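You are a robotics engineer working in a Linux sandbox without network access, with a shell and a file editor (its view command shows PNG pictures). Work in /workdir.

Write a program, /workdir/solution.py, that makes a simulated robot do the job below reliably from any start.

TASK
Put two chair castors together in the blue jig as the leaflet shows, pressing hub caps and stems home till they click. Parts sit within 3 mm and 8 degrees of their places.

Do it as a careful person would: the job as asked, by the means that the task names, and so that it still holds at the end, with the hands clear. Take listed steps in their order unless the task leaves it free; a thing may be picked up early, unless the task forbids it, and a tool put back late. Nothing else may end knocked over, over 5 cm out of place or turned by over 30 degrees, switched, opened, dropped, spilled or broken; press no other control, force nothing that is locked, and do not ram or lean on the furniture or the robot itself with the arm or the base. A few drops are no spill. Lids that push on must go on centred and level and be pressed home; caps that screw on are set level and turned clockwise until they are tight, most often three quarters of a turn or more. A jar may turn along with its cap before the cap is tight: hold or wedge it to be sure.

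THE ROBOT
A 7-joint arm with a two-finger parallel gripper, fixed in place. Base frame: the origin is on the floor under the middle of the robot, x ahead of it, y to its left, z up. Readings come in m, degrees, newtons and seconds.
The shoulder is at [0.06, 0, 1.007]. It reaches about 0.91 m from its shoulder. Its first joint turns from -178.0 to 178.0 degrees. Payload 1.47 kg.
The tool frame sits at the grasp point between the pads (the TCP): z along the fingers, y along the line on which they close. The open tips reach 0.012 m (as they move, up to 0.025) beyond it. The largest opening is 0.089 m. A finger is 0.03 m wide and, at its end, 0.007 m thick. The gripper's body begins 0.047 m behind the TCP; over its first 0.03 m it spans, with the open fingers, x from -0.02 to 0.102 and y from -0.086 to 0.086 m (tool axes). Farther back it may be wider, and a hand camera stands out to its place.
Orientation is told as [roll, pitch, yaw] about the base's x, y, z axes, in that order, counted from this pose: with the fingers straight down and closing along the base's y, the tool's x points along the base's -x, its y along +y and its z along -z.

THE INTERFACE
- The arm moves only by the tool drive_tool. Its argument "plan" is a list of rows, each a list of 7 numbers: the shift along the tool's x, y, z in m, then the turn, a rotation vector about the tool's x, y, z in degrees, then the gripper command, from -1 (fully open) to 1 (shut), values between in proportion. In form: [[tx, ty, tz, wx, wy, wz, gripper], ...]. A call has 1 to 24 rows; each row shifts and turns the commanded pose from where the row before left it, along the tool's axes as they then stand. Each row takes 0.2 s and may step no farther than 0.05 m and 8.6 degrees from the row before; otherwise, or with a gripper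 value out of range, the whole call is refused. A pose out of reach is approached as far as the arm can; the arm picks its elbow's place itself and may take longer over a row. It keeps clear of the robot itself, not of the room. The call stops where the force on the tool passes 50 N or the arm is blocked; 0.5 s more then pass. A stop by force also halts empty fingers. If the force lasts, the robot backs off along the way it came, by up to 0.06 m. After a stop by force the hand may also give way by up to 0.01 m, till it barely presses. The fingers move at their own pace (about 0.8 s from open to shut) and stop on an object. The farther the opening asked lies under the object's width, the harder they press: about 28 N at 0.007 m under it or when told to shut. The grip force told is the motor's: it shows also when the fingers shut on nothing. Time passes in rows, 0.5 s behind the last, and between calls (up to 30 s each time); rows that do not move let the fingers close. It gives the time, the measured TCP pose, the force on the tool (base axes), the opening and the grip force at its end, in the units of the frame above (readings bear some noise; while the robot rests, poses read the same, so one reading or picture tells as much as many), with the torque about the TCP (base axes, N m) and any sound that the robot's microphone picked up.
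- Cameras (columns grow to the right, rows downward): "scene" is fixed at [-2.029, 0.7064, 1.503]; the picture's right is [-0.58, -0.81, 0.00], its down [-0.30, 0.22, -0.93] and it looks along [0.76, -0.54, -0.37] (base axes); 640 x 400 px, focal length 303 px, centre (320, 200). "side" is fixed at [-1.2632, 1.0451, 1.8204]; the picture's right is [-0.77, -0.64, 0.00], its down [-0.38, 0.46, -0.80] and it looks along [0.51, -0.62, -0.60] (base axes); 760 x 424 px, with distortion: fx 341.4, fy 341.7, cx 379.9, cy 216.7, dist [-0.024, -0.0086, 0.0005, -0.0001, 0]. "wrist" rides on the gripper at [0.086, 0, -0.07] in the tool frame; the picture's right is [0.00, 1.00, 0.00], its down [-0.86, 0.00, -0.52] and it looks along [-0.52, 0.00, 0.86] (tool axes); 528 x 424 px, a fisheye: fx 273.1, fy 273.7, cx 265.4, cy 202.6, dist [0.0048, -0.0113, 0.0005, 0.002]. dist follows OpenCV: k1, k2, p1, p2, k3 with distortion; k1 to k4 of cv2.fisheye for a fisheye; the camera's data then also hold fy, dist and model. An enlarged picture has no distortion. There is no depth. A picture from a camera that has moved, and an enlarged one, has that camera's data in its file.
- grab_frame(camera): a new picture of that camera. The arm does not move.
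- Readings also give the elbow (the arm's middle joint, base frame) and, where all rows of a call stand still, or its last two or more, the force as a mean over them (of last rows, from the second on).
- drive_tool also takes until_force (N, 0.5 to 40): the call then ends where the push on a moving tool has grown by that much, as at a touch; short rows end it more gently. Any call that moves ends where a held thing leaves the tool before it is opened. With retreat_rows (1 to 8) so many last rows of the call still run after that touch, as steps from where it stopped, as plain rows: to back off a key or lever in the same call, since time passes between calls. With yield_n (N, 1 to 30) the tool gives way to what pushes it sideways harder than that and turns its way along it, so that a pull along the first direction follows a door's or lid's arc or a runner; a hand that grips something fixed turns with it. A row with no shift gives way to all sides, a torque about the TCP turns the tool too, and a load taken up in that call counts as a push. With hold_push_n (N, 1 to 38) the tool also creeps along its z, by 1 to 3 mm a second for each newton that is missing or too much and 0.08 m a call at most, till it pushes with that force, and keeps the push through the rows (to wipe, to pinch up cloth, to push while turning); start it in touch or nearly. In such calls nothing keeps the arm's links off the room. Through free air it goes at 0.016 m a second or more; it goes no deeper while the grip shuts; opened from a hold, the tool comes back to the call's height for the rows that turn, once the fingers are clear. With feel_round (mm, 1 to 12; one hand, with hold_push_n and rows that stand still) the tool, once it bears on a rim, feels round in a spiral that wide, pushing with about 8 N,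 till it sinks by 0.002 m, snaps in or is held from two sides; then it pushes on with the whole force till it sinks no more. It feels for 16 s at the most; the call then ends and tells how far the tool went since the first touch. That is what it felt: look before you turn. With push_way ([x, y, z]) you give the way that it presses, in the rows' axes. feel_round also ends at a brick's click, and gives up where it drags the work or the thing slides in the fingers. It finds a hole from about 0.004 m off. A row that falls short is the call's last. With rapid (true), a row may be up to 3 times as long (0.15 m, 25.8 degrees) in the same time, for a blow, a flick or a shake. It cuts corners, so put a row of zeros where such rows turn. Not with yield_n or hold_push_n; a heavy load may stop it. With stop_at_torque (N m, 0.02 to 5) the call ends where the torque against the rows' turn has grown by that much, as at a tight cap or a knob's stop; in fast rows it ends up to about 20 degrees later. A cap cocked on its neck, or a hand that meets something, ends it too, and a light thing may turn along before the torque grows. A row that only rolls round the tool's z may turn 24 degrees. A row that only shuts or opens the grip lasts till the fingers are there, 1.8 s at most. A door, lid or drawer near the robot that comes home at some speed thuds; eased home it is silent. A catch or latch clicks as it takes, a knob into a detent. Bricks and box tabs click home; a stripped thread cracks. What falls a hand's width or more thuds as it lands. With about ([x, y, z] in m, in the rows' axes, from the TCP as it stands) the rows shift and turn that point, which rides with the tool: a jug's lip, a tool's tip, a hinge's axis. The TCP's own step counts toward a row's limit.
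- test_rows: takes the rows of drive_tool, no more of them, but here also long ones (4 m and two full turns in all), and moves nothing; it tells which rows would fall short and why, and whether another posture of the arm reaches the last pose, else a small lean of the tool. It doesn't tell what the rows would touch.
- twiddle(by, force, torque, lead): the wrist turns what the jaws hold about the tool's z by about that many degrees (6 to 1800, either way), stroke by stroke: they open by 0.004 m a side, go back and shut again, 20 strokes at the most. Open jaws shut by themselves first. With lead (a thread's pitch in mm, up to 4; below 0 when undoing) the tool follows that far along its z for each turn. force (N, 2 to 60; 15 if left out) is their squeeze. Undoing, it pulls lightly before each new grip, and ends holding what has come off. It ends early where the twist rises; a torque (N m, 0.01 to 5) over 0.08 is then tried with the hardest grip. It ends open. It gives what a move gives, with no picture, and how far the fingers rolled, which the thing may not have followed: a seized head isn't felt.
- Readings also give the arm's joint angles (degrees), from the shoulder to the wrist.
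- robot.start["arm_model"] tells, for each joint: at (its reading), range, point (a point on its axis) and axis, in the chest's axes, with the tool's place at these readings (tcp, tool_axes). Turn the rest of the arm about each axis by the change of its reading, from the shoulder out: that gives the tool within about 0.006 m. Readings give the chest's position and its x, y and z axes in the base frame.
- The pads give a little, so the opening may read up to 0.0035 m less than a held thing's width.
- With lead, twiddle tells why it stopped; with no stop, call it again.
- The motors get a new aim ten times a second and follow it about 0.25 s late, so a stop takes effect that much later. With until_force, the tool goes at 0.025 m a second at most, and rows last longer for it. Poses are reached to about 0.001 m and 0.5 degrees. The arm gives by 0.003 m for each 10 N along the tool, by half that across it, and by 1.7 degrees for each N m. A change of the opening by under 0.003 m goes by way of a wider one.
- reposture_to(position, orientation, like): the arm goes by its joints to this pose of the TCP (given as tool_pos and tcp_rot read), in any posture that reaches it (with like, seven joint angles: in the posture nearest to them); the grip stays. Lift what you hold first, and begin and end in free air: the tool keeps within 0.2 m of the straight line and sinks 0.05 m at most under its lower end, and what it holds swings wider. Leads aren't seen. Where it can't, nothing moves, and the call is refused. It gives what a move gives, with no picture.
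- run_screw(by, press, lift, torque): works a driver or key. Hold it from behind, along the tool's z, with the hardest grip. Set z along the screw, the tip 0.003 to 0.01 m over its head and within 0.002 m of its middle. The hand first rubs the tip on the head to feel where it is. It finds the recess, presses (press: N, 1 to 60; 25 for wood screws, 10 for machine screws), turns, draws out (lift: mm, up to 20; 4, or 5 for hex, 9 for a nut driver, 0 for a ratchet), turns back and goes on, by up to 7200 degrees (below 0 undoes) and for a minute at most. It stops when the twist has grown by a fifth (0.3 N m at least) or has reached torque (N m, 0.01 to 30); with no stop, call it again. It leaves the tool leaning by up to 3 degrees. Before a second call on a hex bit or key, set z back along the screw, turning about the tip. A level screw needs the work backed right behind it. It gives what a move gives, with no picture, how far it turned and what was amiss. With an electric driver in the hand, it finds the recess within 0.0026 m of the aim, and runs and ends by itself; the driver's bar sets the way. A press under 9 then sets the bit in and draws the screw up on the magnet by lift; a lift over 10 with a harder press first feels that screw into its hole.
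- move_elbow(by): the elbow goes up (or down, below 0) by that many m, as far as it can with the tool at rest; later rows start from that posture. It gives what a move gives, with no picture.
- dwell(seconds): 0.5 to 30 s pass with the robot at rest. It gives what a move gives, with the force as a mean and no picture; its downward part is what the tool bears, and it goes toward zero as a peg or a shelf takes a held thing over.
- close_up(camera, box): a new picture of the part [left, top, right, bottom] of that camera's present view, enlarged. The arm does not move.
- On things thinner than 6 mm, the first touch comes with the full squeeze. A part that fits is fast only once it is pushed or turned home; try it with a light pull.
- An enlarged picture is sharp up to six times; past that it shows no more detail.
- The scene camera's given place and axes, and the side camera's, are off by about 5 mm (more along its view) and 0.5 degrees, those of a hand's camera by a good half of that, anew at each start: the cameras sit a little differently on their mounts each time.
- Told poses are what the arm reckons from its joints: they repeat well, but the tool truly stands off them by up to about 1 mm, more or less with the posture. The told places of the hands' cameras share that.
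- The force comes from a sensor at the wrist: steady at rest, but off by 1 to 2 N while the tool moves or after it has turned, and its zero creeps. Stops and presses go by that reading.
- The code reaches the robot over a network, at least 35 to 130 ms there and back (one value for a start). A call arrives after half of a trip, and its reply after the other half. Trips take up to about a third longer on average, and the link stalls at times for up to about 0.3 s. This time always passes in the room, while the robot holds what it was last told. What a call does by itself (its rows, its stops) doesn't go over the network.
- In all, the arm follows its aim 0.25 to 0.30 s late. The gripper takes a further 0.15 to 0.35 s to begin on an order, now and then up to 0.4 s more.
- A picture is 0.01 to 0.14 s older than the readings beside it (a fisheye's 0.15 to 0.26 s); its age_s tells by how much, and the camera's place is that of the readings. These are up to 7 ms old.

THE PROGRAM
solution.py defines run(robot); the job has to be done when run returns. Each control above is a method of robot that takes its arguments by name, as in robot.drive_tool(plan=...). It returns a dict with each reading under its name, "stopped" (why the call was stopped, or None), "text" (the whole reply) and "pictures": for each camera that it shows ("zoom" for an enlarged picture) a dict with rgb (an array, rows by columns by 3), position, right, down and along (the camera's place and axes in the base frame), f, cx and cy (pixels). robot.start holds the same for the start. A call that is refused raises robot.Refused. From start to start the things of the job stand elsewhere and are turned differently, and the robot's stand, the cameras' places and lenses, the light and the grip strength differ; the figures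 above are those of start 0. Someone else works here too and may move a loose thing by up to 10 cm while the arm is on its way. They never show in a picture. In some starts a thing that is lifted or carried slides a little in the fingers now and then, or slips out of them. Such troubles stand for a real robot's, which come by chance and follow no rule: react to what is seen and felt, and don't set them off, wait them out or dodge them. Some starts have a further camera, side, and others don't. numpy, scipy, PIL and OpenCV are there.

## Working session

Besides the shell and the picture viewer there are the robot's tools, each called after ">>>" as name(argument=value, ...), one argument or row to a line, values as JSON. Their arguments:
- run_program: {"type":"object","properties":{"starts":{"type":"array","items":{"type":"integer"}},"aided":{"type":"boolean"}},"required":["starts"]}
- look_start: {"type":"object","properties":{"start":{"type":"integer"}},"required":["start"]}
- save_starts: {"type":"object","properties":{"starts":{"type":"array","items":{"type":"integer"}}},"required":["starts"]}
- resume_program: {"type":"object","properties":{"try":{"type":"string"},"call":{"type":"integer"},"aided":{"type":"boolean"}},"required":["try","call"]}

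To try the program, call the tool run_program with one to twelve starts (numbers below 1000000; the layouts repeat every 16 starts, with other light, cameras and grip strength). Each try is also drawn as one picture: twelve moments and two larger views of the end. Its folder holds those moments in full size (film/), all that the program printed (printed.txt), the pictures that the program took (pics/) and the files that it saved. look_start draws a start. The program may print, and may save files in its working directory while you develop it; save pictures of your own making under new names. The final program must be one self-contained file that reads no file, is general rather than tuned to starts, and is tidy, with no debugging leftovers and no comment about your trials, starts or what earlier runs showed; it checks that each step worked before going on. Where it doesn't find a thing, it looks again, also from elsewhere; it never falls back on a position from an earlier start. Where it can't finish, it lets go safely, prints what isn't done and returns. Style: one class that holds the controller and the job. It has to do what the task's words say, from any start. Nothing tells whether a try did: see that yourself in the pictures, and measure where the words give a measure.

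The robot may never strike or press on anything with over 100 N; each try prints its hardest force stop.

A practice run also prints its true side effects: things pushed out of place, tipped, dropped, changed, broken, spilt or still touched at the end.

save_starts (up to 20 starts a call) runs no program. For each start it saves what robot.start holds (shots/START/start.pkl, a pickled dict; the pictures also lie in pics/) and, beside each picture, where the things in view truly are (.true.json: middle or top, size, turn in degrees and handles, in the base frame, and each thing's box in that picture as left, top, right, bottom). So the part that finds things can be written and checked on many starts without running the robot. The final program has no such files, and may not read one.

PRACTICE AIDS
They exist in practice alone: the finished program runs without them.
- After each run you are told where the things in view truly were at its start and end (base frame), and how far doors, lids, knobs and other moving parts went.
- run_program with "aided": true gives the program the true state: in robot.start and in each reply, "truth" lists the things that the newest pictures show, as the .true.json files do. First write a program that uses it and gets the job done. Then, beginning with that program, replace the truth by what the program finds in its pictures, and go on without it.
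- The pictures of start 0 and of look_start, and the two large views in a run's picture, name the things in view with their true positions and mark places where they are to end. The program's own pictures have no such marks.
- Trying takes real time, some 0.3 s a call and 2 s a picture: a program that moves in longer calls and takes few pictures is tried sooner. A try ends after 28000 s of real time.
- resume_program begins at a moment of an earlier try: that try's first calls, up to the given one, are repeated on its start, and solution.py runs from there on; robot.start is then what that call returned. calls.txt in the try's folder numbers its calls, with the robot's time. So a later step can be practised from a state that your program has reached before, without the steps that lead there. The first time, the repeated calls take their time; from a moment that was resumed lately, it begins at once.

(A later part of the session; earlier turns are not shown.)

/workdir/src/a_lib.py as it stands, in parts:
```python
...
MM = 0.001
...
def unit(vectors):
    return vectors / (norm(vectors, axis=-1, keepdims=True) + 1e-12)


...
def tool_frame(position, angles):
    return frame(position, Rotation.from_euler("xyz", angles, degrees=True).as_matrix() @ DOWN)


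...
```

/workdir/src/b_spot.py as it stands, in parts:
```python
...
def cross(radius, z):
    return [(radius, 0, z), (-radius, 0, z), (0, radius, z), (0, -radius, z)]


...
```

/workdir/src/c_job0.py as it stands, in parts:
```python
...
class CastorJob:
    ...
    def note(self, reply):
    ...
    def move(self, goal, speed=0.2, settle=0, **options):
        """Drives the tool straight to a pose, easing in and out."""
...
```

```bash
cd /workdir && cat src/a_lib.py
```

```text
"""Puts two twin-wheel chair castors together in the blue jig.

Everything is found with the wrist camera, by fitting the edges of simple solid models to
enlarged pictures. Poses are 4x4 matrices in the base frame, lengths are in metres except
in the model tables, and angles are in degrees.
"""
from itertools import product
from types import SimpleNamespace

import cv2
import numpy as np
from numpy.linalg import inv, norm
from scipy.spatial import KDTree
from scipy.spatial.transform import Rotation

MM = 0.001
X, Y, Z = np.eye(3)
DOWN = np.diag([-1.0, 1.0, -1.0])  # the tool's axes at roll, pitch and yaw zero


# ---------------------------------------------------------------- frames

def turn(vector):
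    return Rotation.from_rotvec(np.asarray(vector, float), degrees=True).as_matrix()


def rotation_vector(axes):
    return Rotation.from_matrix(axes).as_rotvec(degrees=True)


def frame(origin=(0, 0, 0), axes=np.eye(3)):
    pose = np.eye(4)
    pose[:3, :3], pose[:3, 3] = axes, origin
    return pose


def shift(x=0.0, y=0.0, z=0.0):
    """A plain shift, given in mm."""
    return frame(np.array([x, y, z]) * MM)


def spin(axis, angle):
    return frame(axes=turn(axis * angle))


def carry(pose, points):
    return np.asarray(points) @ pose[:3, :3].T + pose[:3, 3]


def nudged(pose, step):
    """A pose shifted (mm) and turned about its own origin (degrees), both in base axes."""
    return frame(pose[:3, 3] + step[:3] * MM, turn(step[3:]) @ pose[:3, :3])


def unit(vectors):
    return vectors / (norm(vectors, axis=-1, keepdims=True) + 1e-12)


def angle_between(a, b):
    return np.degrees(np.arccos(np.clip(unit(a) @ unit(b), -1, 1)))


def heading(vector):
    return np.degrees(np.arctan2(vector[1], vector[0]))


def tool_frame(position, angles):
    return frame(position, Rotation.from_euler("xyz", angles, degrees=True).as_matrix() @ DOWN)


def grid(reach, step, axes=(X, Y)):
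    """Offsets on a square grid that reaches so far along two axes."""
    ticks = np.arange(-np.ceil(reach / step), np.ceil(reach / step) + 1) * step
    return (ticks[:, None, None] * axes[0] + ticks[:, None] * axes[1]).reshape(-1, 3)


# ---------------------------------------------------------------- solids (sizes in mm)

def box(low, high):
    low, high = np.array(low) * MM, np.array(high) * MM
    return SimpleNamespace(pose=frame((low + high) / 2), half=np.abs(high - low) / 2, profile=None)


def lathe(profile, pose=np.eye(4), arc=None):
    """Solid of revolution about z; profile lists the (radius, z) corners of its section."""
    profile = np.array(profile, float)
    low = np.array([-profile[:, 0].max(), profile[:, 1].min()]) - 1
    size = np.array([profile[:, 0].max(), profile[:, 1].max()]) + 1 - low
    section = np.zeros(np.ceil(size[::-1] * 20).astype(int), np.uint8)
    for mirror in (1, -1):
        corners = np.round((profile * [mirror, 1] - low) * 20).astype(np.int32)
        cv2.fillPoly(section, [corners], 1)
    field = (cv2.distanceTransform(1 - section, cv2.DIST_L2, 5)
             - cv2.distanceTransform(section, cv2.DIST_L2, 5)) * MM / 20
    return SimpleNamespace(pose=pose, profile=profile * MM, field=field, low=low * MM,
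                           arc=None if arc is None else np.radians(arc))


def ring(radius, pose):
    """A bare circle, for a rim or a seam that shows in pictures."""
    return lathe([(0, 0), (radius, 0), (0, 0.01)], pose)


def placed(solids, pose):
    return [SimpleNamespace(**{**vars(s), "pose": pose @ s.pose}) for s in solids]


def distance(solids, points):
    """Distance of points from a set of solids, below zero inside them."""
    nearest = np.full(points.shape[:-1], np.inf)
    for s in solids:
        p = (points - s.pose[:3, 3]) @ s.pose[:3, :3]
        if s.profile is None:
            q = np.abs(p) - s.half
            d = norm(np.maximum(q, 0), axis=-1) + np.minimum(q.max(-1), 0)
        else:
            r = np.hypot(p[..., 0], p[..., 1])
            cell = (np.stack([r, p[..., 2]], -1) - s.low) * 20 / MM
            index = np.clip(np.round(cell), 0, np.array(s.field.shape[::-1]) - 1)
            d = s.field[index[..., 1].astype(int), index[..., 0].astype(int)]
            d = d + norm(cell - index, axis=-1) * MM / 20
            if s.arc is not None:
                beyond = np.abs(np.arctan2(p[..., 1], p[..., 0]) - s.arc.mean()) - np.ptp(s.arc) / 2
                d = np.where(beyond > 0, np.hypot(np.maximum(d, 0), r * beyond), d)
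        nearest = np.minimum(nearest, d)
    return nearest


def edges_of(solid, eye, spacing):
    """Points and tangents on a solid's creases and on its outline as seen from eye."""
    lines, points, tangents = [], [], []
    if solid.profile is None:
        for k in range(3):
            for a, b in ((1, 1), (1, -1), (-1, 1), (-1, -1)):
                lines.append([np.roll([end, a, b], k) * solid.half for end in (-1, 1)])
    else:
        eye = carry(inv(solid.pose), eye)
        first, last = (-np.pi, np.pi) if solid.arc is None else solid.arc
        for (r, z), (r2, z2) in zip(solid.profile, np.roll(solid.profile, -1, 0)):
            if r > 0:
                n = max(8, int(r * (last - first) / spacing))
                a = first + (np.arange(n) + 0.5) / n * (last - first)
                points.append(np.column_stack([r * np.cos(a), r * np.sin(a), np.full(n, z)]))
                tangents.append(np.column_stack([-np.sin(a), np.cos(a), np.zeros(n)]))
            if min(r, r2) > 0 and abs(z2 - z) > 2 * spacing:
                angles = [] if solid.arc is None else list(solid.arc)
                ratio = (r + (eye[2] - z) * (r2 - r) / (z2 - z)) / (np.hypot(*eye[:2]) + 1e-9)
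                if abs(ratio) < 1 and z2 > z:
                    both = np.arctan2(eye[1], eye[0]) + np.array([-1, 1]) * np.arccos(ratio)
                    angles += [a for a in (both + np.pi) % (2 * np.pi) - np.pi if first <= a <= last]
                lines += [[np.array([q * np.cos(a), q * np.sin(a), h]) for q, h in ((r, z), (r2, z2))]
                          for a in angles]
    for a, b in lines:
        n = int(norm(b - a) / spacing)
        points.append(a + (b - a) * ((np.arange(n) + 0.5) / max(n, 1))[:, None])
        tangents.append(np.tile(unit(b - a), (n, 1)))
    return carry(solid.pose, np.vstack(points)), np.vstack(tangents) @ solid.pose[:3, :3].T


def visible_edges(solids, eye, spacing, screens=()):
    """The edge points of solids that neither they nor the screens hide from eye."""
    points, tangents = (np.vstack(a) for a in zip(*(edges_of(s, eye, spacing) for s in solids)))
    for blockers, steps, depth in ((solids, np.r_[0, np.geomspace(0.4, 70, 40)], -0.12),
                                   (screens, np.arange(1, 90, 2), 0)):
        rays = points[:, None] + unit(eye - points)[:, None] * steps[:, None] * MM
        seen = distance(blockers, rays).min(1, initial=np.inf) > depth * MM
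        points, tangents = points[seen], tangents[seen]
    return points, tangents


# ---------------------------------------------------------------- pictures

def make_view(picture, pose):
    """A picture with its lens and its camera's pose (x right, y down, z along the view)."""
    return SimpleNamespace(
        rgb=picture.get("rgb"), pose=pose, maps={}, mask=1.0,
        focal=np.array([picture["f"], picture.get("fy", picture["f"])]),
        centre=np.array([picture["cx"], picture["cy"]]) - 0.5,
        fisheye=picture["dist"] if picture.get("model") == "fisheye" else None)


def project(view, points):
    p = (np.asarray(points) - view.pose[:3, 3]) @ view.pose[:3, :3]
    if view.fisheye is None:
        return p[..., :2] / np.maximum(p[..., 2:], 1e-3) * view.focal + view.centre
    r = np.hypot(p[..., 0], p[..., 1]) + 1e-12
    angle = np.arctan2(r, p[..., 2])
    bent = angle * np.polyval([*view.fisheye[::-1], 1], angle ** 2)
    return p[..., :2] * (bent / r)[..., None] * view.focal + view.centre


def in_picture(view, pixels, margin=0):
    return ((pixels > margin) & (pixels < np.array(view.rgb.shape[1::-1]) - 1 - margin)).all(-1)


def pixel_size(view, point):
    return (point - view.pose[:3, 3]) @ view.pose[:3, 2] / view.focal[0]


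def sample(image, pixels):
    """Interpolated values of an image at any array of pixels, zero outside it."""
    flat = pixels.reshape(-1, 2)
    padded = np.zeros((len(flat) // 1024 + 1, 1024, 2), np.float32)
    padded.reshape(-1, 2)[:len(flat)] = flat
    values = cv2.remap(image, padded, None, cv2.INTER_LINEAR)
    return values.reshape(-1, *image.shape[2:])[:len(flat)].reshape(pixels.shape[:-1] + image.shape[2:])


def log_colour(view, blur):
    """Brightness, redness and blueness of each pixel, on a log scale."""
    image = np.log(cv2.GaussianBlur(view.rgb.astype(np.float32), (0, 0), blur) + 12)
    grey = image.mean(-1, keepdims=True)
    return np.dstack([grey, (image - grey)[..., ::2]])


def edge_maps(view, blur):
    """Colour gradients, their noise level, and edge directions as doubled angles."""
    if blur not in view.maps:
        image = log_colour(view, blur)
        gx, gy = (cv2.Sobel(image, cv2.CV_32F, *d, ksize=1) / 2 for d in ((1, 0), (0, 1)))
        noise = max(np.median(np.sqrt((gx * gx + gy * gy).sum(-1))), 0.002 / blur)
        gx, gy = gx * view.mask, gy * view.mask
        xx, yy, xy = (gx * gx).sum(-1), (gy * gy).sum(-1), (gx * gy).sum(-1)
        ways = np.dstack([xx - yy, 2 * xy]) / (xx + yy + (3 * noise) ** 2)[..., None]
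        view.maps[blur] = SimpleNamespace(gx=gx, gy=gy, noise=noise, ways=ways.astype(np.float32))
    return view.maps[blur]


def normals_at(view, points, tangents):
    pixels = project(view, points)
    along = unit(project(view, points + tangents * 0.1 * MM) - pixels)
    return pixels, np.stack([-along[..., 1], along[..., 0]], -1)


def edge_score(view, points, tangents, shifts, blur):
    """For each shift of the model edges, how well the picture's edges lie along them (-1 to 1)."""
    middle = points + shifts.mean(0)
    dx, dy = (project(view, middle + tangents * 0.1 * MM) - project(view, middle)).T
    lengths = np.hypot(dx, dy) + 1e-9
    doubled = np.float32([dy ** 2 - dx ** 2, -2 * dx * dy] / lengths / (lengths.sum() + 1e-9)).T
    x, y, z = (np.add.outer(np.float32(shifts @ axis), np.float32((points - view.pose[:3, 3]) @ axis))
               for axis in view.pose[:3, :3].T * np.r_[view.focal, 1][:, None])
    pixels = np.dstack([x / z + np.float32(view.centre[0]), y / z + np.float32(view.centre[1])])
    return sample(edge_maps(view, blur).ways, pixels).reshape(len(shifts), -1) @ doubled.ravel()


def nearest_edges(view, points, tangents, reach):
    """Across each model edge point, the picture's edge: its pixel, normal and weight."""
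    maps = edge_maps(view, 1.0)
    pixels, normals = normals_at(view, points, tangents)
    steps = np.arange(-reach - 0.5, reach + 0.6, 0.5)
    strip = pixels[:, None] + normals[:, None] * steps[:, None]
    slope = 0
    for aside in (-1.5, 0, 1.5):
        at = strip + (normals[:, ::-1] * [aside, -aside])[:, None]
        slope = slope + sample(maps.gx, at) * normals[:, None, :1] + sample(maps.gy, at) * normals[:, None, 1:]
    strength = norm(slope, axis=-1) / 3 / maps.noise
    left, mid, right = strength[:, :-2], strength[:, 1:-1], strength[:, 2:]
    merit = np.sqrt(mid) * np.exp(-(steps[1:-1] / reach) ** 2) * ((mid > left) & (mid >= right))
    best = np.arange(len(points)), merit.argmax(1)
    left, mid, right = left[best], mid[best], right[best]
    offset = steps[1:-1][best[1]] + np.clip((left - right) / (left - 2 * mid + right - 1e-9), -1, 1) / 4
    weight = np.clip((mid - 1.5) / 3, 0, 1) * (merit[best] > 0) * in_picture(view, pixels, reach + 3)
    return pixels + normals * offset[:, None], normals, weight


def model_edges(view, solids, pose, screens=(), spacing=None):
    """A model's edges that show in a view, in the model's own frame."""
    back = inv(pose)
    spacing = spacing or max(0.6 * MM, 4 * pixel_size(view, pose[:3, 3]))
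    points, tangents = visible_edges(solids, carry(back, view.pose[:3, 3]), spacing, placed(screens, back))
    shown = in_picture(view, project(view, carry(pose, points)))
    return points[shown], tangents[shown]


def search(view, solids, poses, reach, screens=(), axes=(X, Y)):
    """The best match of a model, at one of several poses shifted up to reach along two axes."""
    size = pixel_size(view, poses[0][:3, 3])
    step = max(size * 1.5, reach / 20)
    blur = round(max(1.0, 0.7 * step / size), 1)
    shifts, best = grid(reach, step, axes), (-np.inf, None)
    for pose in poses:
        points, tangents = model_edges(view, solids, pose, screens, max(1.5 * MM, 5 * size))
        scores = edge_score(view, carry(pose, points), tangents @ pose[:3, :3].T, shifts, blur)
        if scores.max() > best[0]:
            best = (scores.max(), frame(shifts[scores.argmax()]) @ pose)
    return best[1]


def fit_edges(terms, slack, reaches=(6, 4, 2.5, 2), step=None):
    """Fits models to pictures. A term is (view, solids, screens, place), where place turns the
    unknowns into the model's pose; slack tells how far each unknown may be from zero.

    Returns the unknowns and, for each term, the share of its edges that the picture bears out."""
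    slack = np.maximum(np.array(slack, float), 1e-3)
    step = np.zeros(len(slack)) if step is None else step
    edges = [model_edges(view, solids, place(step), screens) for view, solids, screens, place in terms]

    def misses(step):
        return [((project(view, carry(place(step), points)) - pixels) * normals).sum(1)
                for (view, _, _, place), (points, _), (pixels, normals, _) in zip(terms, edges, found)]

    for reach in reaches:
        found = [nearest_edges(view, carry(place(step), points), tangents @ place(step)[:3, :3].T, reach)
                 for (view, _, _, place), (points, tangents) in zip(terms, edges)]
        weight = np.concatenate([f[2] for f in found])
        miss = np.concatenate(misses(step))
        slopes = np.column_stack([(np.concatenate(misses(step + d)) - miss) / 0.01
                                  for d in np.eye(len(step)) * 0.01])
        for _ in range(5):
            w = 0.1 * weight / (1 + (miss / (0.3 * reach)) ** 2) ** 2
            change = -np.linalg.solve(slopes.T * w @ slopes + np.diag(slack ** -2),
                                      slopes.T @ (w * miss) + step / slack ** 2)
            step, miss = step + change, miss + slopes @ change
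    return step, [np.sum(f[2] * (np.abs(m) < 1.2)) / max(len(m), 30) for f, m in zip(found, misses(step))]


def refine(view, solids, pose, slack, screens=(), reaches=(6, 4, 2.5, 2)):
    """A model's pose fitted to one picture, and how well it fits (0 to 1)."""
    step, (quality,) = fit_edges([(view, solids, screens, lambda s: nudged(pose, s))], slack, reaches)
    return nudged(pose, step), quality
```

```bash
cd /workdir && cat src/b_models.py src/b_spot.py; cat /tmp/sub.py /tmp/v.py /tmp/L.sh; cat dev/env.py; cat src/x_ctl.py
```

```text
# ---------------------------------------------------------------- the hand

def finger_tip(gap):
    """How far the finger tips stand beyond the TCP at an opening (both in mm)."""
    return np.sqrt(55 ** 2 - (gap / 2 - 9) ** 2) - 30


def pad_face(gap, side):
    end = finger_tip(gap) - 1.45
    return [box((-14.6, side * gap / 2, end - 37.25), (14.6, side * (gap / 2 + 0.01), end))]


def fingers(gap):
    tip = finger_tip(gap)
    return [box((-half, side * gap / 2, tip - top), (half, side * (gap / 2 + thick), tip - end))
            for side in (-1, 1)
            for half, thick, end, top in ((15, 7, 0, 12), (16, 12, 12, 36), (17, 22, 36, 75))]


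PALM = [box((-20, -86, -77), (102, 86, -47)), box((-50, -60, -260), (105, 60, -77))]


def outline_points(solids, spacing=2):
    return np.vstack([np.empty((0, 3))] + [edges_of(solid, X, spacing * MM)[0] for solid in solids])


PALM_POINTS = np.vstack([outline_points(PALM, 12), grid(1, 0.2) * [0.061, 0.086, 0] + [0.041, 0, -0.047]])


def corners(boxes):
    return np.vstack([carry(b.pose, np.array(list(product((-1, 1), repeat=3))) * b.half) for b in boxes])


def grip_command(gap):
    """The gripper command for an opening in mm; zero asks for the full squeeze."""
    return float(np.clip((44.4 - gap) / 44.6, -1, 1)) if gap else 1.0


# ---------------------------------------------------------------- the jig and the parts
# The jig's origin is the middle of its top; x runs along it and y from the posts to the backstops.

JIG_HEIGHT = 16
CELL = 4 * MM  # of the map of what stands round the jig
STATIONS = [shift(-70, 10), shift(50, 10)]
STATION = [box((-12, 28.5, 0), (11, 39.8, 36)), box((2, -55.5, 0), (7.5, -48, 25)),
           box((30, -55.5, 0), (35.5, -48, 25)), ring(11.9, np.eye(4))]
MARKS = [*[ring(4, shift(x, y, 1.3)) for x in (-113, 113) for y in (-51, 51)],
         *[solid for station in STATIONS for solid in placed(STATION, station)]]
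JIG = [box((-121.6, -60, -JIG_HEIGHT), (121.6, 60, 0)), *MARKS]
JIG_POINTS = np.vstack([outline_points(JIG), grid(0.06, 0.003) * [2, 1, 1]])

ALONG_Y = spin(X, -90)
SOCKET = shift(19.1, 0, 5.5) @ ALONG_Y
AXLE = [lathe([(0, 0), (10.2, 0), (11, 0.8), (11, 4), (4, 4), (4, 56.6), (2.8, 57.8), (0, 57.8)])]
WHEEL = [lathe([(4.25, 0), (26, 0), (27.5, 1.5), (27.5, 16.5), (26, 18), (23, 18), (21, 16), (14, 16),
                (12, 18), (5.3, 18), (4.25, 17)])]
BODY = [lathe([(4.25, 0), (21, 0), (21, 5.8), (5.2, 5.8), (4.25, 4.8)]),
        lathe([(29, -8), (32.1, -8), (32.1, 18.8), (29, 18.8)], arc=(-40, 40)),
        lathe([(6.8, -57.8), (10.4, -57.8), (10.4, -30), (7.7, -27.2), (0, -27.2), (0, -38),
               (5.25, -38), (5.25, -56.4)], SOCKET),
        box((8.9, -28, 0.3), (28.9, 0, 5.5))]
DISC = [lathe([(4.25, 0), (15, 0), (15, 5), (5.3, 5), (4.25, 4)])]
CAP = [lathe([(5.3, 0), (11, 0), (11, 10.4), (9.5, 12), (0, 12), (0, 10), (4.2, 10), (4.2, 1.1)])]
STEM = [lathe([(0, -28), (4, -28), (5.55, -26.4), (5.55, -22.5), (5.55, -19.9), (5.55, -2.7), (8.1, -2.7),
               (8.1, 0), (5, 0), (5, 16.7), (3.8, 17.9), (0, 17.9)], ALONG_Y)]




# ---------------------------------------------------------------- the kinds of part

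class Kind:
    """A kind of part, upright in its own frame (the stem lies along y). Sizes are in mm.

    axes: those of its axes whose direction matters; two_sided: whether it fits either way up
    middle: a point amid it; probes: points in it that show its tint
    tint, spread: its brightness, redness and blueness against the hand's grey, and how far each may be off
    height: how far over the table it is laid out; tumbles: the turns about x and y that it may lie in otherwise
    grips: where the finger tips may meet it to fit it, the surest first; width: the opening there
    handles: where it can be taken to turn it over: a frame, the width there, and the steps to try about its z
    stand: the pegs or rests that it is laid out on
    """

    def __init__(self, name, solids, middle, probes, height, tumbles, grips, width, handles,
                 tint=(0, 0, 0), spread=(2, 0.18, 0.18), axes=(2,), two_sided=False, stand=()):
        self.name, self.solids, self.axes, self.two_sided = name, solids, list(axes), two_sided
        self.middle, self.probes = np.array(middle) * MM, np.array(probes) * MM
        self.tint, self.spread = np.array(tint), np.array(spread)
        self.grips, self.width, self.handles = [shift(*grip) for grip in grips], width, handles
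        self.round = self.axes == [2]
        self.points = outline_points(solids)
        self.stand = outline_points(stand)
        self.levels = np.array([0, 12 * MM, JIG_HEIGHT * MM, self.lowest(shift(z=height))])
        self.laid_out = [(shift(z=height), 360 if self.round else 10)]
        self.tumbled = [(frame(-Z * self.lowest(pose)) @ pose, 360 if self.round and x % 180 == 0 else 12)
                        for x, y in tumbles for pose in [spin(X, x) @ spin(Y, y)]]

    def lowest(self, pose):
        return carry(pose, self.points)[:, 2].min()

    def turned(self, pose, other):
        return max(angle_between(pose[:3, k], other[:3, k]) for k in self.axes)

    def hand_on(self, pose, grip, yaw, tilt):
        """The tool pose that grips it for fitting. A tilted hand takes it near the pads' lower corner."""
        across = np.clip(0.6 * tilt, -9, 9)
        rise = (15 - abs(across)) * np.sin(np.radians(abs(tilt)))
        return (pose @ grip @ shift(z=rise) @ spin(Z, yaw) @ spin(Y, tilt) @ frame(axes=DOWN)
                @ shift(across, 0, -finger_tip(self.width)))


def cross(radius, z):
    return [(radius, 0, z), (-radius, 0, z), (0, radius, z), (0, -radius, z)]


def tipped(first, last):
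    return [(x, 0) for x in range(first, last + 1, 15)]


KINDS = {kind.name: kind for kind in (
    Kind("axle", AXLE, middle=(0, 0, 20), probes=cross(8, 3), height=0, tumbles=tipped(0, 120) + [(97, 0)],
         grips=[(0, 0, 26)], width=8, handles=[(shift(z=z), 8, 15) for z in (22, 31, 40, 49)]),
    Kind("wheel", WHEEL, middle=(0, 0, 9), probes=cross(17, 14), height=0, tumbles=tipped(0, 90),
         grips=[(0, 0, 4), (0, 0, 8)], width=55, handles=[(shift(z=z), 55, 15) for z in (9, 13)], two_sided=True),
    Kind("body", BODY, middle=(5, -15, 5), probes=[*cross(13, 4), (19, -25, 4), (19, -45, 6)], height=22.5,
         tumbles=list(product(range(-60, 61, 20), range(-170, 171, 20))),
         grips=[(5.5, 0, -6), (5.5, 0, 0.8)], width=53, handles=[(shift(y=y) @ SOCKET, 21, 15) for y in (-40, -50)] + [(shift(5.5, 0, 3) @ spin(Z, 90), 53, 180)],
         tint=(-1.5, 0, 0), spread=(1.25, 0.2, 0.2), axes=(0, 2),
         stand=[ring(15, np.eye(4)), ring(4, shift(z=7)), box((10, -52, -10), (28, -34, -4))]),
    Kind("disc", DISC, middle=(0, 0, 2.5), probes=cross(10, 3), height=20, tumbles=tipped(0, 90),
         grips=[(0, 0, -5), (0, 0, 0.8)], width=30, handles=[(shift(z=2.5), 30, 15)],
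         tint=(-0.3, 0.6, -0.5), spread=(1, 0.3, 0.35), two_sided=True, stand=[box((-6, -6, -8), (6, 6, 3))]),
    Kind("cap", CAP, middle=(0, 0, 6), probes=cross(7, 7), height=0, tumbles=tipped(0, 180),
         grips=[(0, 0, 1.2)], width=22, handles=[(shift(z=5.5), 22, 15)],
         tint=(-0.2, 0.15, -0.42), spread=(1, 0.17, 0.3)),
    Kind("stem", STEM, middle=(0, -5, 0), probes=[(0, y, 0) for y in (-5, -15, 5, 13)], height=28,
         tumbles=tipped(-90, 90), grips=[(0, -37, -9), (0, -30, -4.5)], width=11,
         handles=[(shift(y=y) @ ALONG_Y, 11, 15) for y in (-20, 13)], axes=(1,),
         stand=[box((-12, -22, -16), (12, -13, 4)), box((-12, 9, -16), (12, 17, 4))]))}

# The leaflet's steps: the part, its seat in a station, the height that the finger tips must stay over,
# and how far the part travels in its pocket, down the axle or into the socket.
STEPS = [("axle", shift(z=-4), 0, 4), ("wheel", shift(), 0, 54), ("body", shift(z=18), 18, 36),
         ("disc", shift(z=24), 24, 30), ("wheel", shift(z=29), 37, 25), ("cap", shift(z=47), 47, 7),
         ("stem", shift(19.1, -57.8, 23.5), 0, 18)]


def middle_of(part):
    return carry(part.pose, part.kind.middle)


def apart(one, other):
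    return norm((middle_of(one) - middle_of(other))[:2])


def on_level(view, pixels, height):
    """Where the rays through pixels of an enlarged picture meet a level plane."""
    rays = np.concatenate([(pixels - view.centre) / view.focal, np.ones_like(pixels[..., :1])], -1)
    rays = rays @ view.pose[:3, :3].T
    return view.pose[:3, 3] + rays * (height - view.pose[2, 3]) / np.minimum(rays[..., 2:], -0.2)


def likeness(view, kind, pose, blur=1.0, screens=()):
    """How well a picture shows a part at a pose, from 0 to 1.

    A stem must show its brass ring, and a cap its dark bore at the right end."""
    eye = carry(inv(pose), view.pose[:3, 3])
    points, tangents = visible_edges(kind.solids, eye, 1.5 * MM, placed(screens, inv(pose)))
    score = edge_score(view, carry(pose, points), tangents @ pose[:3, :3].T, np.zeros((1, 3)), blur)[0]
    if kind.name == "stem":
        round_it = np.array([turn(Y * a) @ unit(eye * [1, 0, 1]) for a in range(-50, 51, 25)]) * 5.5
        bands = carry(pose, (round_it + np.array([-25, -21.2, -16])[:, None, None] * Y) * MM)
        yellow = (sample(log_colour(view, 1.0), project(view, bands)) @ [0, 1, -1]).mean(1)
        score += np.clip(yellow @ [-0.5, 1, -0.5], 0, 0.4) - 0.15
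    if kind.name == "cap" and abs(unit(eye)[2]) > 0.35:
        end = np.array([*cross(8, 0), *cross(2.5, 0)]) + Z * 12 * (eye[2] > 0)
        rim, middle = sample(log_colour(view, 1.0), project(view, carry(pose, end * MM)))[:, 0].reshape(2, 4)
        score -= 0.3 * ((rim.mean() - middle.mean() > 0.2) == (eye[2] > 0))
    return score


def rough_poses(view, kind, lies, floor, grey):
    """Poses, the likeliest first, at which a picture has the tint and about the edges of a part."""
    size = pixel_size(view, on_level(view, view.centre, floor))
    pace = max(2, round(1.8 * MM / size))
    blur = round(0.55 * pace, 1)
    tinted = np.float32((np.abs(log_colour(view, 2.0) - grey - kind.tint) < kind.spread).all(-1))
    edgy = cv2.GaussianBlur(norm(edge_maps(view, blur).ways, axis=-1), (0, 0), 7 * MM / size) > 0.1
    pixels = np.argwhere((tinted * edgy)[::pace, ::pace])[:, ::-1] * float(pace)
    cells = (pixels * size // 0.07) @ [1, 100]
    found = []
    for cell, (lie, yaw_step) in product(np.unique(cells), lies):
        spots = on_level(view, pixels[cells == cell], floor + carry(lie, kind.probes[0])[2])
        outlines = {}
        for yaw in range(0, 360, yaw_step):
            pose = spin(Z, yaw) @ lie
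            probes = carry(pose, kind.probes)
            origins = spots - probes[0]
            origins = origins[sample(tinted, project(view, origins[:, None] + probes)).min(1) > 0.5]
            if not len(origins):
                continue
            if yaw // 90 not in outlines:
                eye = carry(inv(pose), view.pose[:3, 3] - origins.mean(0))
                outlines[yaw // 90] = visible_edges(kind.solids, eye, 3 * MM)
            points, tangents = outlines[yaw // 90]
            edges = carry(pose, points), tangents @ pose[:3, :3].T
            rough = edge_score(view, *(e[::len(e) // 24 + 1] for e in edges), origins, blur)
            origins = origins[np.argsort(-rough)[:40]]
            scores = edge_score(view, *edges, origins, blur)
            while scores.max() > 0.22:
                best = origins[scores.argmax()]
                found.append((scores.max(), frame(best) @ pose))
                scores[norm(origins - best, axis=1) < 0.015] = 0
    return [pose for _, pose in sorted(found, key=lambda f: -f[0])[:600]]


def spot(view, kind, lies, floor, grey):
    """The parts of a kind that an enlarged picture may show, each with its merit, the best first."""
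    tried, parts, lean = [], [], 0 if lies is kind.laid_out else 5
    for pose in rough_poses(view, kind, lies, floor, grey):
        here = [other for other in tried if norm(carry(other - pose, kind.middle)) < 0.02]
        if len(tried) > 11 + 3 * lean or len(here) > 2 + lean or any(kind.turned(pose, other) < 25 for other in here):
            continue
        tried.append(pose)
        pose, quality = refine(view, kind.solids, search(view, kind.solids, [pose], 5 * MM),
                               [3, 3, 6, lean, lean, 4], reaches=(5, 4, 3, 2, 2))
        parts.append(SimpleNamespace(kind=kind, pose=pose, merit=(likeness(view, kind, pose) + quality) / 2))
    return sorted(parts, key=lambda part: -part.merit)


def off_colour(view, table, grey):
    """Points on the boards, boxes and whatever else a picture shows to differ in colour from the table."""
    pixels = np.mgrid[:view.rgb.shape[1]:4, :view.rgb.shape[0]:4].reshape(2, -1).T * 1.0
    colour = sample(log_colour(view, 1.5), pixels) - grey
    odd = (norm(colour[:, 1:], axis=1) > 0.17) | (colour[:, 0] > np.median(colour[:, 0]) + 0.5)
    wood = (np.abs(colour[odd, 1:] - [0.2, -0.22]) < 0.18).all(1)
    return on_level(view, pixels[odd], table + np.where(wood, 12, 19)[:, None] * MM)


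def changes(view, earlier, table):
    """A mask of where a picture differs from an earlier one, taken from nearly the same place."""
    pixels = np.mgrid[:view.rgb.shape[1], :view.rgb.shape[0]].T * 1.0
    there = project(earlier, on_level(view, pixels, table + 0.01))
    now, before = log_colour(view, 1.5), sample(log_colour(earlier, 1.5), there)
    drift = cv2.medianBlur(np.uint8(np.clip((now - before)[::8, ::8] * 100 + 128, 0, 255)), 31)
    now -= (cv2.resize(np.float32(drift), now.shape[1::-1]) - 128) / 100
    near = np.ones((7, 7))
    excess = np.maximum(now - cv2.dilate(before, near), cv2.erode(before, near) - now)
    changed = ((excess > [0.08, 0.06, 0.06]).any(-1) & in_picture(earlier, there, 5)).astype(np.uint8)
    changed = cv2.dilate(cv2.morphologyEx(changed, cv2.MORPH_OPEN, np.ones((3, 3))), np.ones((21, 21)))
    return np.float32(changed)[..., None]
def sub(path,old,new,count=1):
    s=open(path).read(); assert s.count(old)>=1,(path,old); open(path,'w').write(s.replace(old,new,count))
A='/workdir/src/a_lib.py'; B='/workdir/src/b_spot.py'; M='/workdir/src/b_models.py'; J='/workdir/src/d_job1.py'; C='/workdir/src/c_job0.py'; D='/workdir/src/x_dev.py'

def between(path,a,b,new):
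    s=open(path).read(); i=s.index(a); j=s.index(b,i); open(path,'w').write(s[:i]+new+s[j:])
exec(open('/workdir/dev/env.py').read())
def kept(run): return pickle.load(open(f'/workdir/runs/{run}/log.pkl','rb'))['kept']
# brief log: only steps with trouble
for r in "$@"; do echo == $r; python3 - $r <<'P'
import sys,re
L=open(f'/workdir/runs/{sys.argv[1]}/log.txt').read().split('\n')
blocks=[];cur=None
for l in L:
    if re.match(r'^(axle|wheel|body|disc|cap|stem) 1 ',l): cur=[l]; blocks.append(cur)
    elif cur is not None: cur.append(l)
for b in blocks:
    t='\n'.join(b)
    if re.search(r'^\w+ 2 t|DROPPED|Traceback|  !',t,re.M) or t.count('insert')>1 or t.count('inspect')>2:
        out=[]
        for l in b:
            if re.match(r'  File|    [a-z~ ]|  call|   (confirm|press|DROPPED)',l) and '!' not in l or not l: continue
            m=re.match(r'   inspect (\d+).* (\S+)$',l)
            if m and float(m[2])<0.5: continue
            if l.startswith('   hold') and float(l.split('q ')[1].split()[0])>0.55: continue
            l=re.sub(r'\s+',' ',l); l=re.sub(r'(\d)\.\d?(?=[ \]])',r'\1',l); l=re.sub(r'take: miss (\[.*?\]) (gap \S+).*',r'take\1 \2',l); l=re.sub(r'(insert: left \S+ of \S+) \[.*?\]',r'\1',l)
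            out.append(('\n' if l[0]!=' ' else ';')+l[:110])
        print(''.join(out)[:2500],end='')
print()
P
done
import sys,os; sys.path.insert(0,'/workdir/dev')
from tools import *
import tools
sheet=tools.grid
for _f in os.environ.get('SRC','a_lib.py b_models.py b_spot.py c_job0.py+d_job1.py').split(): exec(compile(''.join(open('/workdir/src/'+_g).read() for _g in _f.split('+')),_f,'exec'))
M=SimpleNamespace(model_edges=model_edges,project=project,carry=carry)
def ov(view,items,scale=1.0,gain=1.3,text=None,screens=(),spacing=None): return overlay(M,view,items,scale,float(gain),text,screens,spacing)
log=print

np.set_printoptions(precision=2,suppress=True,linewidth=200)
def run(robot):
    j=CastorJob(robot)
    def show(t,g): print(t,(j.tool[:3,3]-g[:3,3])*1000,rotation_vector(j.tool[:3,:3]@g[:3,:3].T),j.reply['joint angles'])
    g=tool_frame([0.40,0.55,0.85],[0,0,-135])
    j.move(g,settle=2); show('arr',g)
    def step(d,w=(0,0,0),n=1):
        nonlocal g
        dt=g[:3,:3].T@np.array(d)*MM
        j.note(robot.drive_tool(plan=[[*map(float,dt/n),*w,-1]]*n+[[0,0,0,0,0,0,-1]]*2)); g=shift(*d)@g@frame(axes=turn(w)); show(d,g)
    for k in range(10): step((0,0,-0.4))
    for k in range(6): step((0,0,0.4))
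    for k in range(8): step((0.3,0.3,0))
    for k in range(4): step((0,0,20)); step((0,0,-20))
    for k in range(3): step((0,0,20)); step((0,0,-20),n=8)
    for k in range(8): step((0,0,-5),n=2)
```

```bash
cd /workdir && cat solution.py | head -40; ls runs | tail -20; for r in runs/017* runs/018*; do echo $r; cat $r/printed.txt | cut -c1-600 | head -30; done
```

```text
import numpy as np
def run(robot):
    def show(r): print(r['t'],r['tool_pos'],r['tcp_rot'],r['joint angles'],r['elbow'],r['finger_gap'],r['stopped'],[k for k in r if 'reach' in k or 'elbow' in k])
    show(robot.start)
    for by in (0.3,0.3):
        try: r=robot.move_elbow(by=by); show(r); print(r['text'][-500:])
        except robot.Refused as e: print('refused',e)
    rows=[[0.0,0.0,-0.01,0,0,0,1.0]]*3
    show(robot.drive_tool(plan=rows))
013_start4
013_start5
013_start6
013_start7
014_start0
014_start1
014_start15
014_start3
014_start5
014_start7
015_start2
015_start4
015_start8
015_start9
016_start10
016_start2
016_start4
016_start9
017_start2
018_start2
runs/017_start2
{'stopped': None, 't': 539.5, 'tool_pos': [0.34, 0.4664, 0.8098], 'tcp_rot': [-5.1, -2.5, -144.6], 'wrist_force': [-0.1, 0.1, -0.3], 'torque': [-0.01, -0.02, 0.0], 'finger_gap': 0.0547, 'grasp_force': 19.3, 'joint angles': [175.4, -79.7, -91.0, 104.2, -75.8, 83.1, 63.4], 'elbow': [0.352, 0.0291, 1.058], "joints allow a turn about the tool's z of": [0.0, 0.0], 'chest position': [0.0, -0.0001, 1.007], 'chest axes': [[1.0, 0.0, 0.0], [0.0, 1.0, 0.0], [0.0, 0.0, 1.0]]}
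[[-175.0, 175.0], [-116.0, 118.0], [-175.0, 175.0], [-3.0, 181.0], [-175.0, 175.0], [-95.0, 178.0], [-175.0, 175.0]]
would fall short: row 1, 2, 3 (row 1: joint 1 at its end (1 is at the shoulder); short by 0.023 m and 0.0 degrees; another posture of the arm reaches the last pose)
t: 540.4
tool_pos: [0.3397, 0.4664, 0.8096]
tcp_rot: [-5.1, -2.5, -144.5]
wrist_force: [-0.1, -0.3, -0.3]
torque: [0.05, -0.01, -0.01]
finger_gap: 0.0547
grasp_force: 19.3
joint angles: [175.4, -79.7, -91.0, 104.2, -75.8, 83.0, 63.4]
elbow: [0.352, 0.0291, 1.058]
out of reach, approached as far as the arm can: row 1 (row 1: joint 1 at its end (1 is at the shoulder); short by 0.023 m and 0.0 degrees)
joints allow a turn about the tool's z of: [110.0, -240.0]
chest position: [0.0, -0.0001, 1.007]
chest axes: [[1.0, 0.0, 0.0], [0.0, 1.0, 0.0], [0.0, 0.0, 1.0]]
['stopped', 'text', 't', 'tool_pos', 'tcp_rot', 'wrist_force', 'torque', 'finger_gap', 'grasp_force', 'joint angles', 'elbow', 'out of reach, approached as far as the arm can', "joints allow a turn about the tool's z of", 'chest position', 'chest axes', 'pictures']
runs/018_start2
539.5 [0.34, 0.4664, 0.8098] [-5.1, -2.5, -144.6] [175.4, -79.7, -91.0, 104.2, -75.8, 83.1, 63.4] [0.352, 0.0291, 1.058] 0.0547 None ['elbow']
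540.4 [0.3397, 0.4664, 0.8096] [-5.1, -2.5, -144.5] [175.4, -79.7, -91.0, 104.2, -75.8, 83.0, 63.4] [0.352, 0.0291, 1.058] 0.0547 None ['elbow', 'out of reach, approached as far as the arm can']
t: 540.4
tool_pos: [0.3397, 0.4664, 0.8096]
tcp_rot: [-5.1, -2.5, -144.5]
wrist_force: [-0.3, -0.3, -0.3]
torque: [0.05, -0.04, -0.01]
finger_gap: 0.0547
grasp_force: 19.3
joint angles: [175.4, -79.7, -91.0, 104.2, -75.8, 83.0, 63.4]
elbow: [0.352, 0.0291, 1.058]
out of reach, approached as far as the arm can: row 1
chest position: [0.0, -0.0001, 1.007]
chest axes: [[1.0, 0.0, 0.0], [0.0, 1.0, 0.0], [0.0, 0.0, 1.0]]
541.3 [0.3397, 0.4664, 0.8095] [-5.1, -2.5, -144.5] [175.4, -79.7, -91.0, 104.2, -75.8, 83.0, 63.4] [0.352, 0.0291, 1.058] 0.0547 None ['elbow', 'out of reach, approached as far as the arm can']
t: 541.3
tool_pos: [0.3397, 0.4664, 0.8095]
tcp_rot: [-5.1, -2.5, -144.5]
wrist_force: [-0.2, -0.3, -0.3]
torque: [0.05, -0.03, -0.02]
finger_gap: 0.0547
grasp_force: 19.6
joint angles: [175.4, -79.7, -91.0, 104.2, -75.8, 83.0, 63.4]
elbow: [0.352, 0.0291, 1.058]
out of reach, approached as far as the arm can: row 1
chest position: [0.0, -0.0001, 1.007]
chest axes: [[1.0, 0.0, 0.0], [0.0, 1.0, 0.0], [0.0, 0.0, 1.0]]
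542.2 [0.3397, 0.4664, 0.8096] [-5.1, -2.5, -144.5] [175.4, -79.7, -91.0, 104.2, -75.8, 83.0, 63.4] [0.352, 0.0291, 1.058] 0.0547 None ['elbow', 'out of reach, approached as far as the arm can']
```

```bash
cd /workdir && python - <<'P'
import pickle,numpy as np
np.set_printoptions(precision=4,suppress=True,linewidth=200)
for s in range(16):
    d=pickle.load(open(f'shots/{s}/start.pkl','rb'))
    print(s,d['joint angles'],d['elbow'],d['tool_pos'],d['tcp_rot'],d['chest position'])
m=d['arm_model']
for k,v in m.items(): print(k,np.array(v))
P
head -5 runs/016_start2/calls.txt
```

```text
0 [90.7, -10.4, 0.1, 112.0, 0.0, 78.5, -89.2] [0.0599, -0.0009, 1.305] [0.0542, 0.4255, 1.0653] [0.0, 0.0, 0.0] [-0.0003, -0.0, 1.007]
1 [55.0, -10.7, 0.4, 117.5, 0.0, 73.2, -124.7] [0.0581, -0.0021, 1.305] [0.3008, 0.3485, 1.0333] [0.0, 0.0, 0.0] [-0.0001, 0.0001, 1.0071]
2 [61.2, 1.8, 3.6, 107.1, -0.1, 71.2, -115.3] [0.0871, 0.0551, 1.2981] [0.2675, 0.4401, 1.0145] [0.0, 0.0, 0.1] [0.0, -0.0001, 1.007]
3 [62.3, -4.5, 2.2, 106.7, 0.2, 77.6, -115.9] [0.0722, 0.0273, 1.3029] [0.256, 0.4137, 1.0599] [0.2, -0.1, 0.4] [-0.0002, 0.0, 1.0068]
4 [79.7, -0.4, 0.7, 107.3, 0.0, 73.1, -99.6] [0.0679, 0.05, 1.3001] [0.1392, 0.4697, 1.0285] [0.0, 0.0, 0.0] [-0.0001, -0.0, 1.0069]
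5 [56.2, -25.2, -0.1, 131.6, -0.1, 73.5, -123.9] [0.017, -0.0639, 1.294] [0.2555, 0.2897, 1.025] [0.0, 0.0, 0.0] [0.0002, -0.0001, 1.0068]
6 [47.8, -0.7, 2.1, 97.5, 0.0, 83.1, -130.2] [0.0911, 0.0378, 1.3009] [0.3659, 0.3626, 1.09] [0.0, -0.1, 0.1] [-0.0, 0.0, 1.0072]
7 [105.1, -20.7, 0.3, 122.5, 0.1, 78.2, -74.6] [0.074, -0.0531, 1.3001] [-0.0392, 0.3588, 1.0586] [0.0, 0.0, 0.0] [-0.0002, -0.0001, 1.0071]
8 [64.4, -35.1, -24.4, 125.1, -13.7, 87.5, -135.4] [0.0239, -0.126, 1.274] [0.3364, 0.1574, 1.0884] [0.0, 0.0, 0.1] [-0.0001, 0.0001, 1.0071]
9 [69.6, -34.3, -33.3, 120.5, -18.0, 89.3, -138.6] [0.0421, -0.1309, 1.2741] [0.3725, 0.1287, 1.0961] [0.0, 0.0, 0.0] [-0.0002, -0.0, 1.0071]
10 [76.0, -15.8, -0.3, 120.3, -0.1, 75.5, -104.3] [0.0529, -0.029, 1.3029] [0.1589, 0.3851, 1.0459] [0.0, 0.0, 0.0] [0.0001, -0.0, 1.007]
11 [107.0, 9.1, 0.9, 94.9, -0.2, 76.0, -72.1] [0.031, 0.0929, 1.288] [-0.1003, 0.5, 1.034] [0.0, 0.0, 0.0] [-0.0, 0.0001, 1.0069]
12 [98.0, 0.9, 0.5, 102.2, 0.0, 76.9, -81.6] [0.052, 0.056, 1.299] [-0.0116, 0.4791, 1.0506] [0.1, 0.0, 0.1] [-0.0001, 0.0001, 1.007]
13 [69.9, -4.5, 1.3, 102.3, 0.1, 82.2, -108.8] [0.0691, 0.0279, 1.303] [0.2059, 0.4317, 1.0865] [0.0, 0.0, 0.0] [0.0001, 0.0, 1.0071]
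14 [37.7, 0.5, 0.7, 110.8, 0.0, 68.7, -141.6] [0.103, 0.034, 1.2999] [0.4345, 0.2973, 1.0] [0.0, 0.0, 0.0] [0.0, -0.0001, 1.007]
15 [77.3, -19.5, 0.0, 119.6, 0.0, 79.9, -102.8] [0.049, -0.047, 1.301] [0.1432, 0.3691, 1.0702] [0.0, 0.0, 0.0] [-0.0001, -0.0002, 1.0069]
at [  77.26  -19.53    0.03  119.64    0.03   79.86 -102.75]
range [[-175.  175.]
 [-116.  118.]
 [-175.  175.]
 [  -3.  181.]
 [-175.  175.]
 [ -95.  178.]
 [-175.  175.]]
point [[ 0.06    0.      0.    ]
 [ 0.06    0.      0.    ]
 [ 0.0384 -0.0955  0.2761]
 [ 0.0493 -0.0473  0.2937]
 [ 0.1264  0.2949  0.3098]
 [ 0.1264  0.2949  0.3098]
 [ 0.1431  0.3691  0.2129]]
axis [[ 0.      0.      1.    ]
 [-0.9754  0.2205  0.    ]
 [-0.0737 -0.326   0.9425]
 [-0.9755  0.2199 -0.0002]
 [ 0.2166  0.9603 -0.1756]
 [-0.9755  0.22    0.0003]
 [-0.0002  0.0005 -1.    ]]
slides [False False False False False False False]
tcp [0.1431 0.3692 0.0631]
tool_axes [[-1.     -0.0007  0.0002]
 [-0.0007  1.      0.0005]
 [-0.0002  0.0005 -1.    ]]
1 0.1 s grab_frame
2 5.0 s drive_tool
3 5.0 s grab_frame
4 5.2 s close_up
5 8.3 s drive_tool
```

```bash
cd /workdir && cat > /tmp/probe.py <<'P'
import re
np.set_printoptions(precision=1,suppress=True,linewidth=200)
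def log(*a): pass
POSES=%s
def run(robot):
    j=CastorJob(robot); f=open('log.txt','w')
    def swivel():
        w=j.tool[:3,3]-j.tool[:3,2]*j.hand_length-j.shoulder; e=np.array(j.reply['elbow'])-j.shoulder
        return e@unit(np.cross(Z,w))/MM
    for n,p in enumerate(POSES):
        j.move(tool_frame([p[0],p[1],p[2]+0.04],p[3:]),settle=1)
        print(n,j.reply['t'],np.array(p[:3])*1000,p[3:],np.array(j.reply['joint angles']),'%%.0f'%%swivel(),[k for k in j.reply if 'reach' in k],file=f,flush=True)
        if abs(swivel())>150: break
    for k in range(3):
        r=j.note(robot.move_elbow(by=0.2)); print('elbow',r['t'],r['tool_pos'],r['tcp_rot'],np.array(r['joint angles']),r['elbow'],'%%.0f'%%swivel(),[k for k in j.reply if 'reach' in k],file=f,flush=True)
P
python - <<'P'
import re,numpy as np
L=open('/workdir/runs/016_start2/spy.txt').read().split('\n')
P=[]
for l in L:
    m=re.match(r'(\d+) drive_tool .* t (\S+) (\[.*?\]) (\[.*?\]) F',l)
    if m and float(m[2])<540:
        p=eval(m[3])+eval(m[4])
        if p[2]>0.86 and (not P or np.linalg.norm(np.array(p[:2])-P[-1][:2])>0.02 or abs(p[5]-P[-1][5])>10): P.append(p)
print(len(P))
s=''.join(open('/workdir/src/'+f).read() for f in 'a_lib.py b_models.py b_spot.py c_job0.py'.split())
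open('/workdir/solution.py','w').write(s+open('/tmp/probe.py').read()%P)
P
```

```text
56
```

>>> run_program(
  starts=[2],
)

```text
start 2: the program ran to its end; ended at 100 s after 41 calls; force stops 0; side effects: none; picture: runs/019_start2/film.png
truly, at the start (base frame, m): castor axle middle [0.231, 0.708, 0.759], turned 75.0 degrees; grey castor wheel middle [0.06, 0.552, 0.739], turned -45.0 degrees; grey castor wheel middle [-0.02, 0.585, 0.739], turned -148.0 degrees; castor body middle [0.107, 0.656, 0.757], turned -18.0 degrees; brake disc middle [0.121, 0.453, 0.752], turned -42.0 degrees; castor axle middle [0.244, 0.467, 0.759], turned -60.0 degrees; grey castor wheel middle [0.343, 0.224, 0.739], turned 7.0 degrees; grey castor wheel middle [0.444, 0.302, 0.739], turned -120.0 degrees; castor body middle [0.464, 0.434, 0.757], turned -43.0 degrees; brake disc middle [0.214, 0.371, 0.752], turned -42.0 degrees; hub cap middle [0.365, 0.363, 0.736], turned -46.0 degrees; castor stem middle [0.1, 0.494, 0.758], turned -42.0 degrees; hub cap middle [0.315, 0.4, 0.736], turned 167.0 degrees; castor stem middle [0.256, 0.354, 0.758], turned -42.0 degrees; castor parts board middle [0.178, 0.424, 0.743], turned -42.0 degrees; body rest middle [0.468, 0.438, 0.745], turned -43.0 degrees
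truly, at the end (base frame, m): castor axle middle [0.231, 0.708, 0.759], turned 75.0 degrees; grey castor wheel middle [0.06, 0.552, 0.739], turned -45.0 degrees; grey castor wheel middle [-0.02, 0.585, 0.739], turned -148.0 degrees; castor body middle [0.107, 0.656, 0.757], turned -18.0 degrees; brake disc middle [0.121, 0.453, 0.752], turned -42.0 degrees; castor axle middle [0.244, 0.467, 0.759], turned -60.0 degrees; grey castor wheel middle [0.343, 0.224, 0.739], turned 7.0 degrees; grey castor wheel middle [0.444, 0.302, 0.739], turned -120.0 degrees; castor body middle [0.464, 0.434, 0.757], turned -43.0 degrees; brake disc middle [0.214, 0.371, 0.752], turned -42.0 degrees; hub cap middle [0.365, 0.363, 0.736], turned -46.0 degrees; castor stem middle [0.1, 0.494, 0.758], turned -42.0 degrees; hub cap middle [0.315, 0.4, 0.736], turned 167.0 degrees; castor stem middle [0.256, 0.354, 0.758], turned -42.0 degrees; castor parts board middle [0.178, 0.424, 0.743], turned -42.0 degrees; body rest middle [0.468, 0.438, 0.745], turned -43.0 degrees
```

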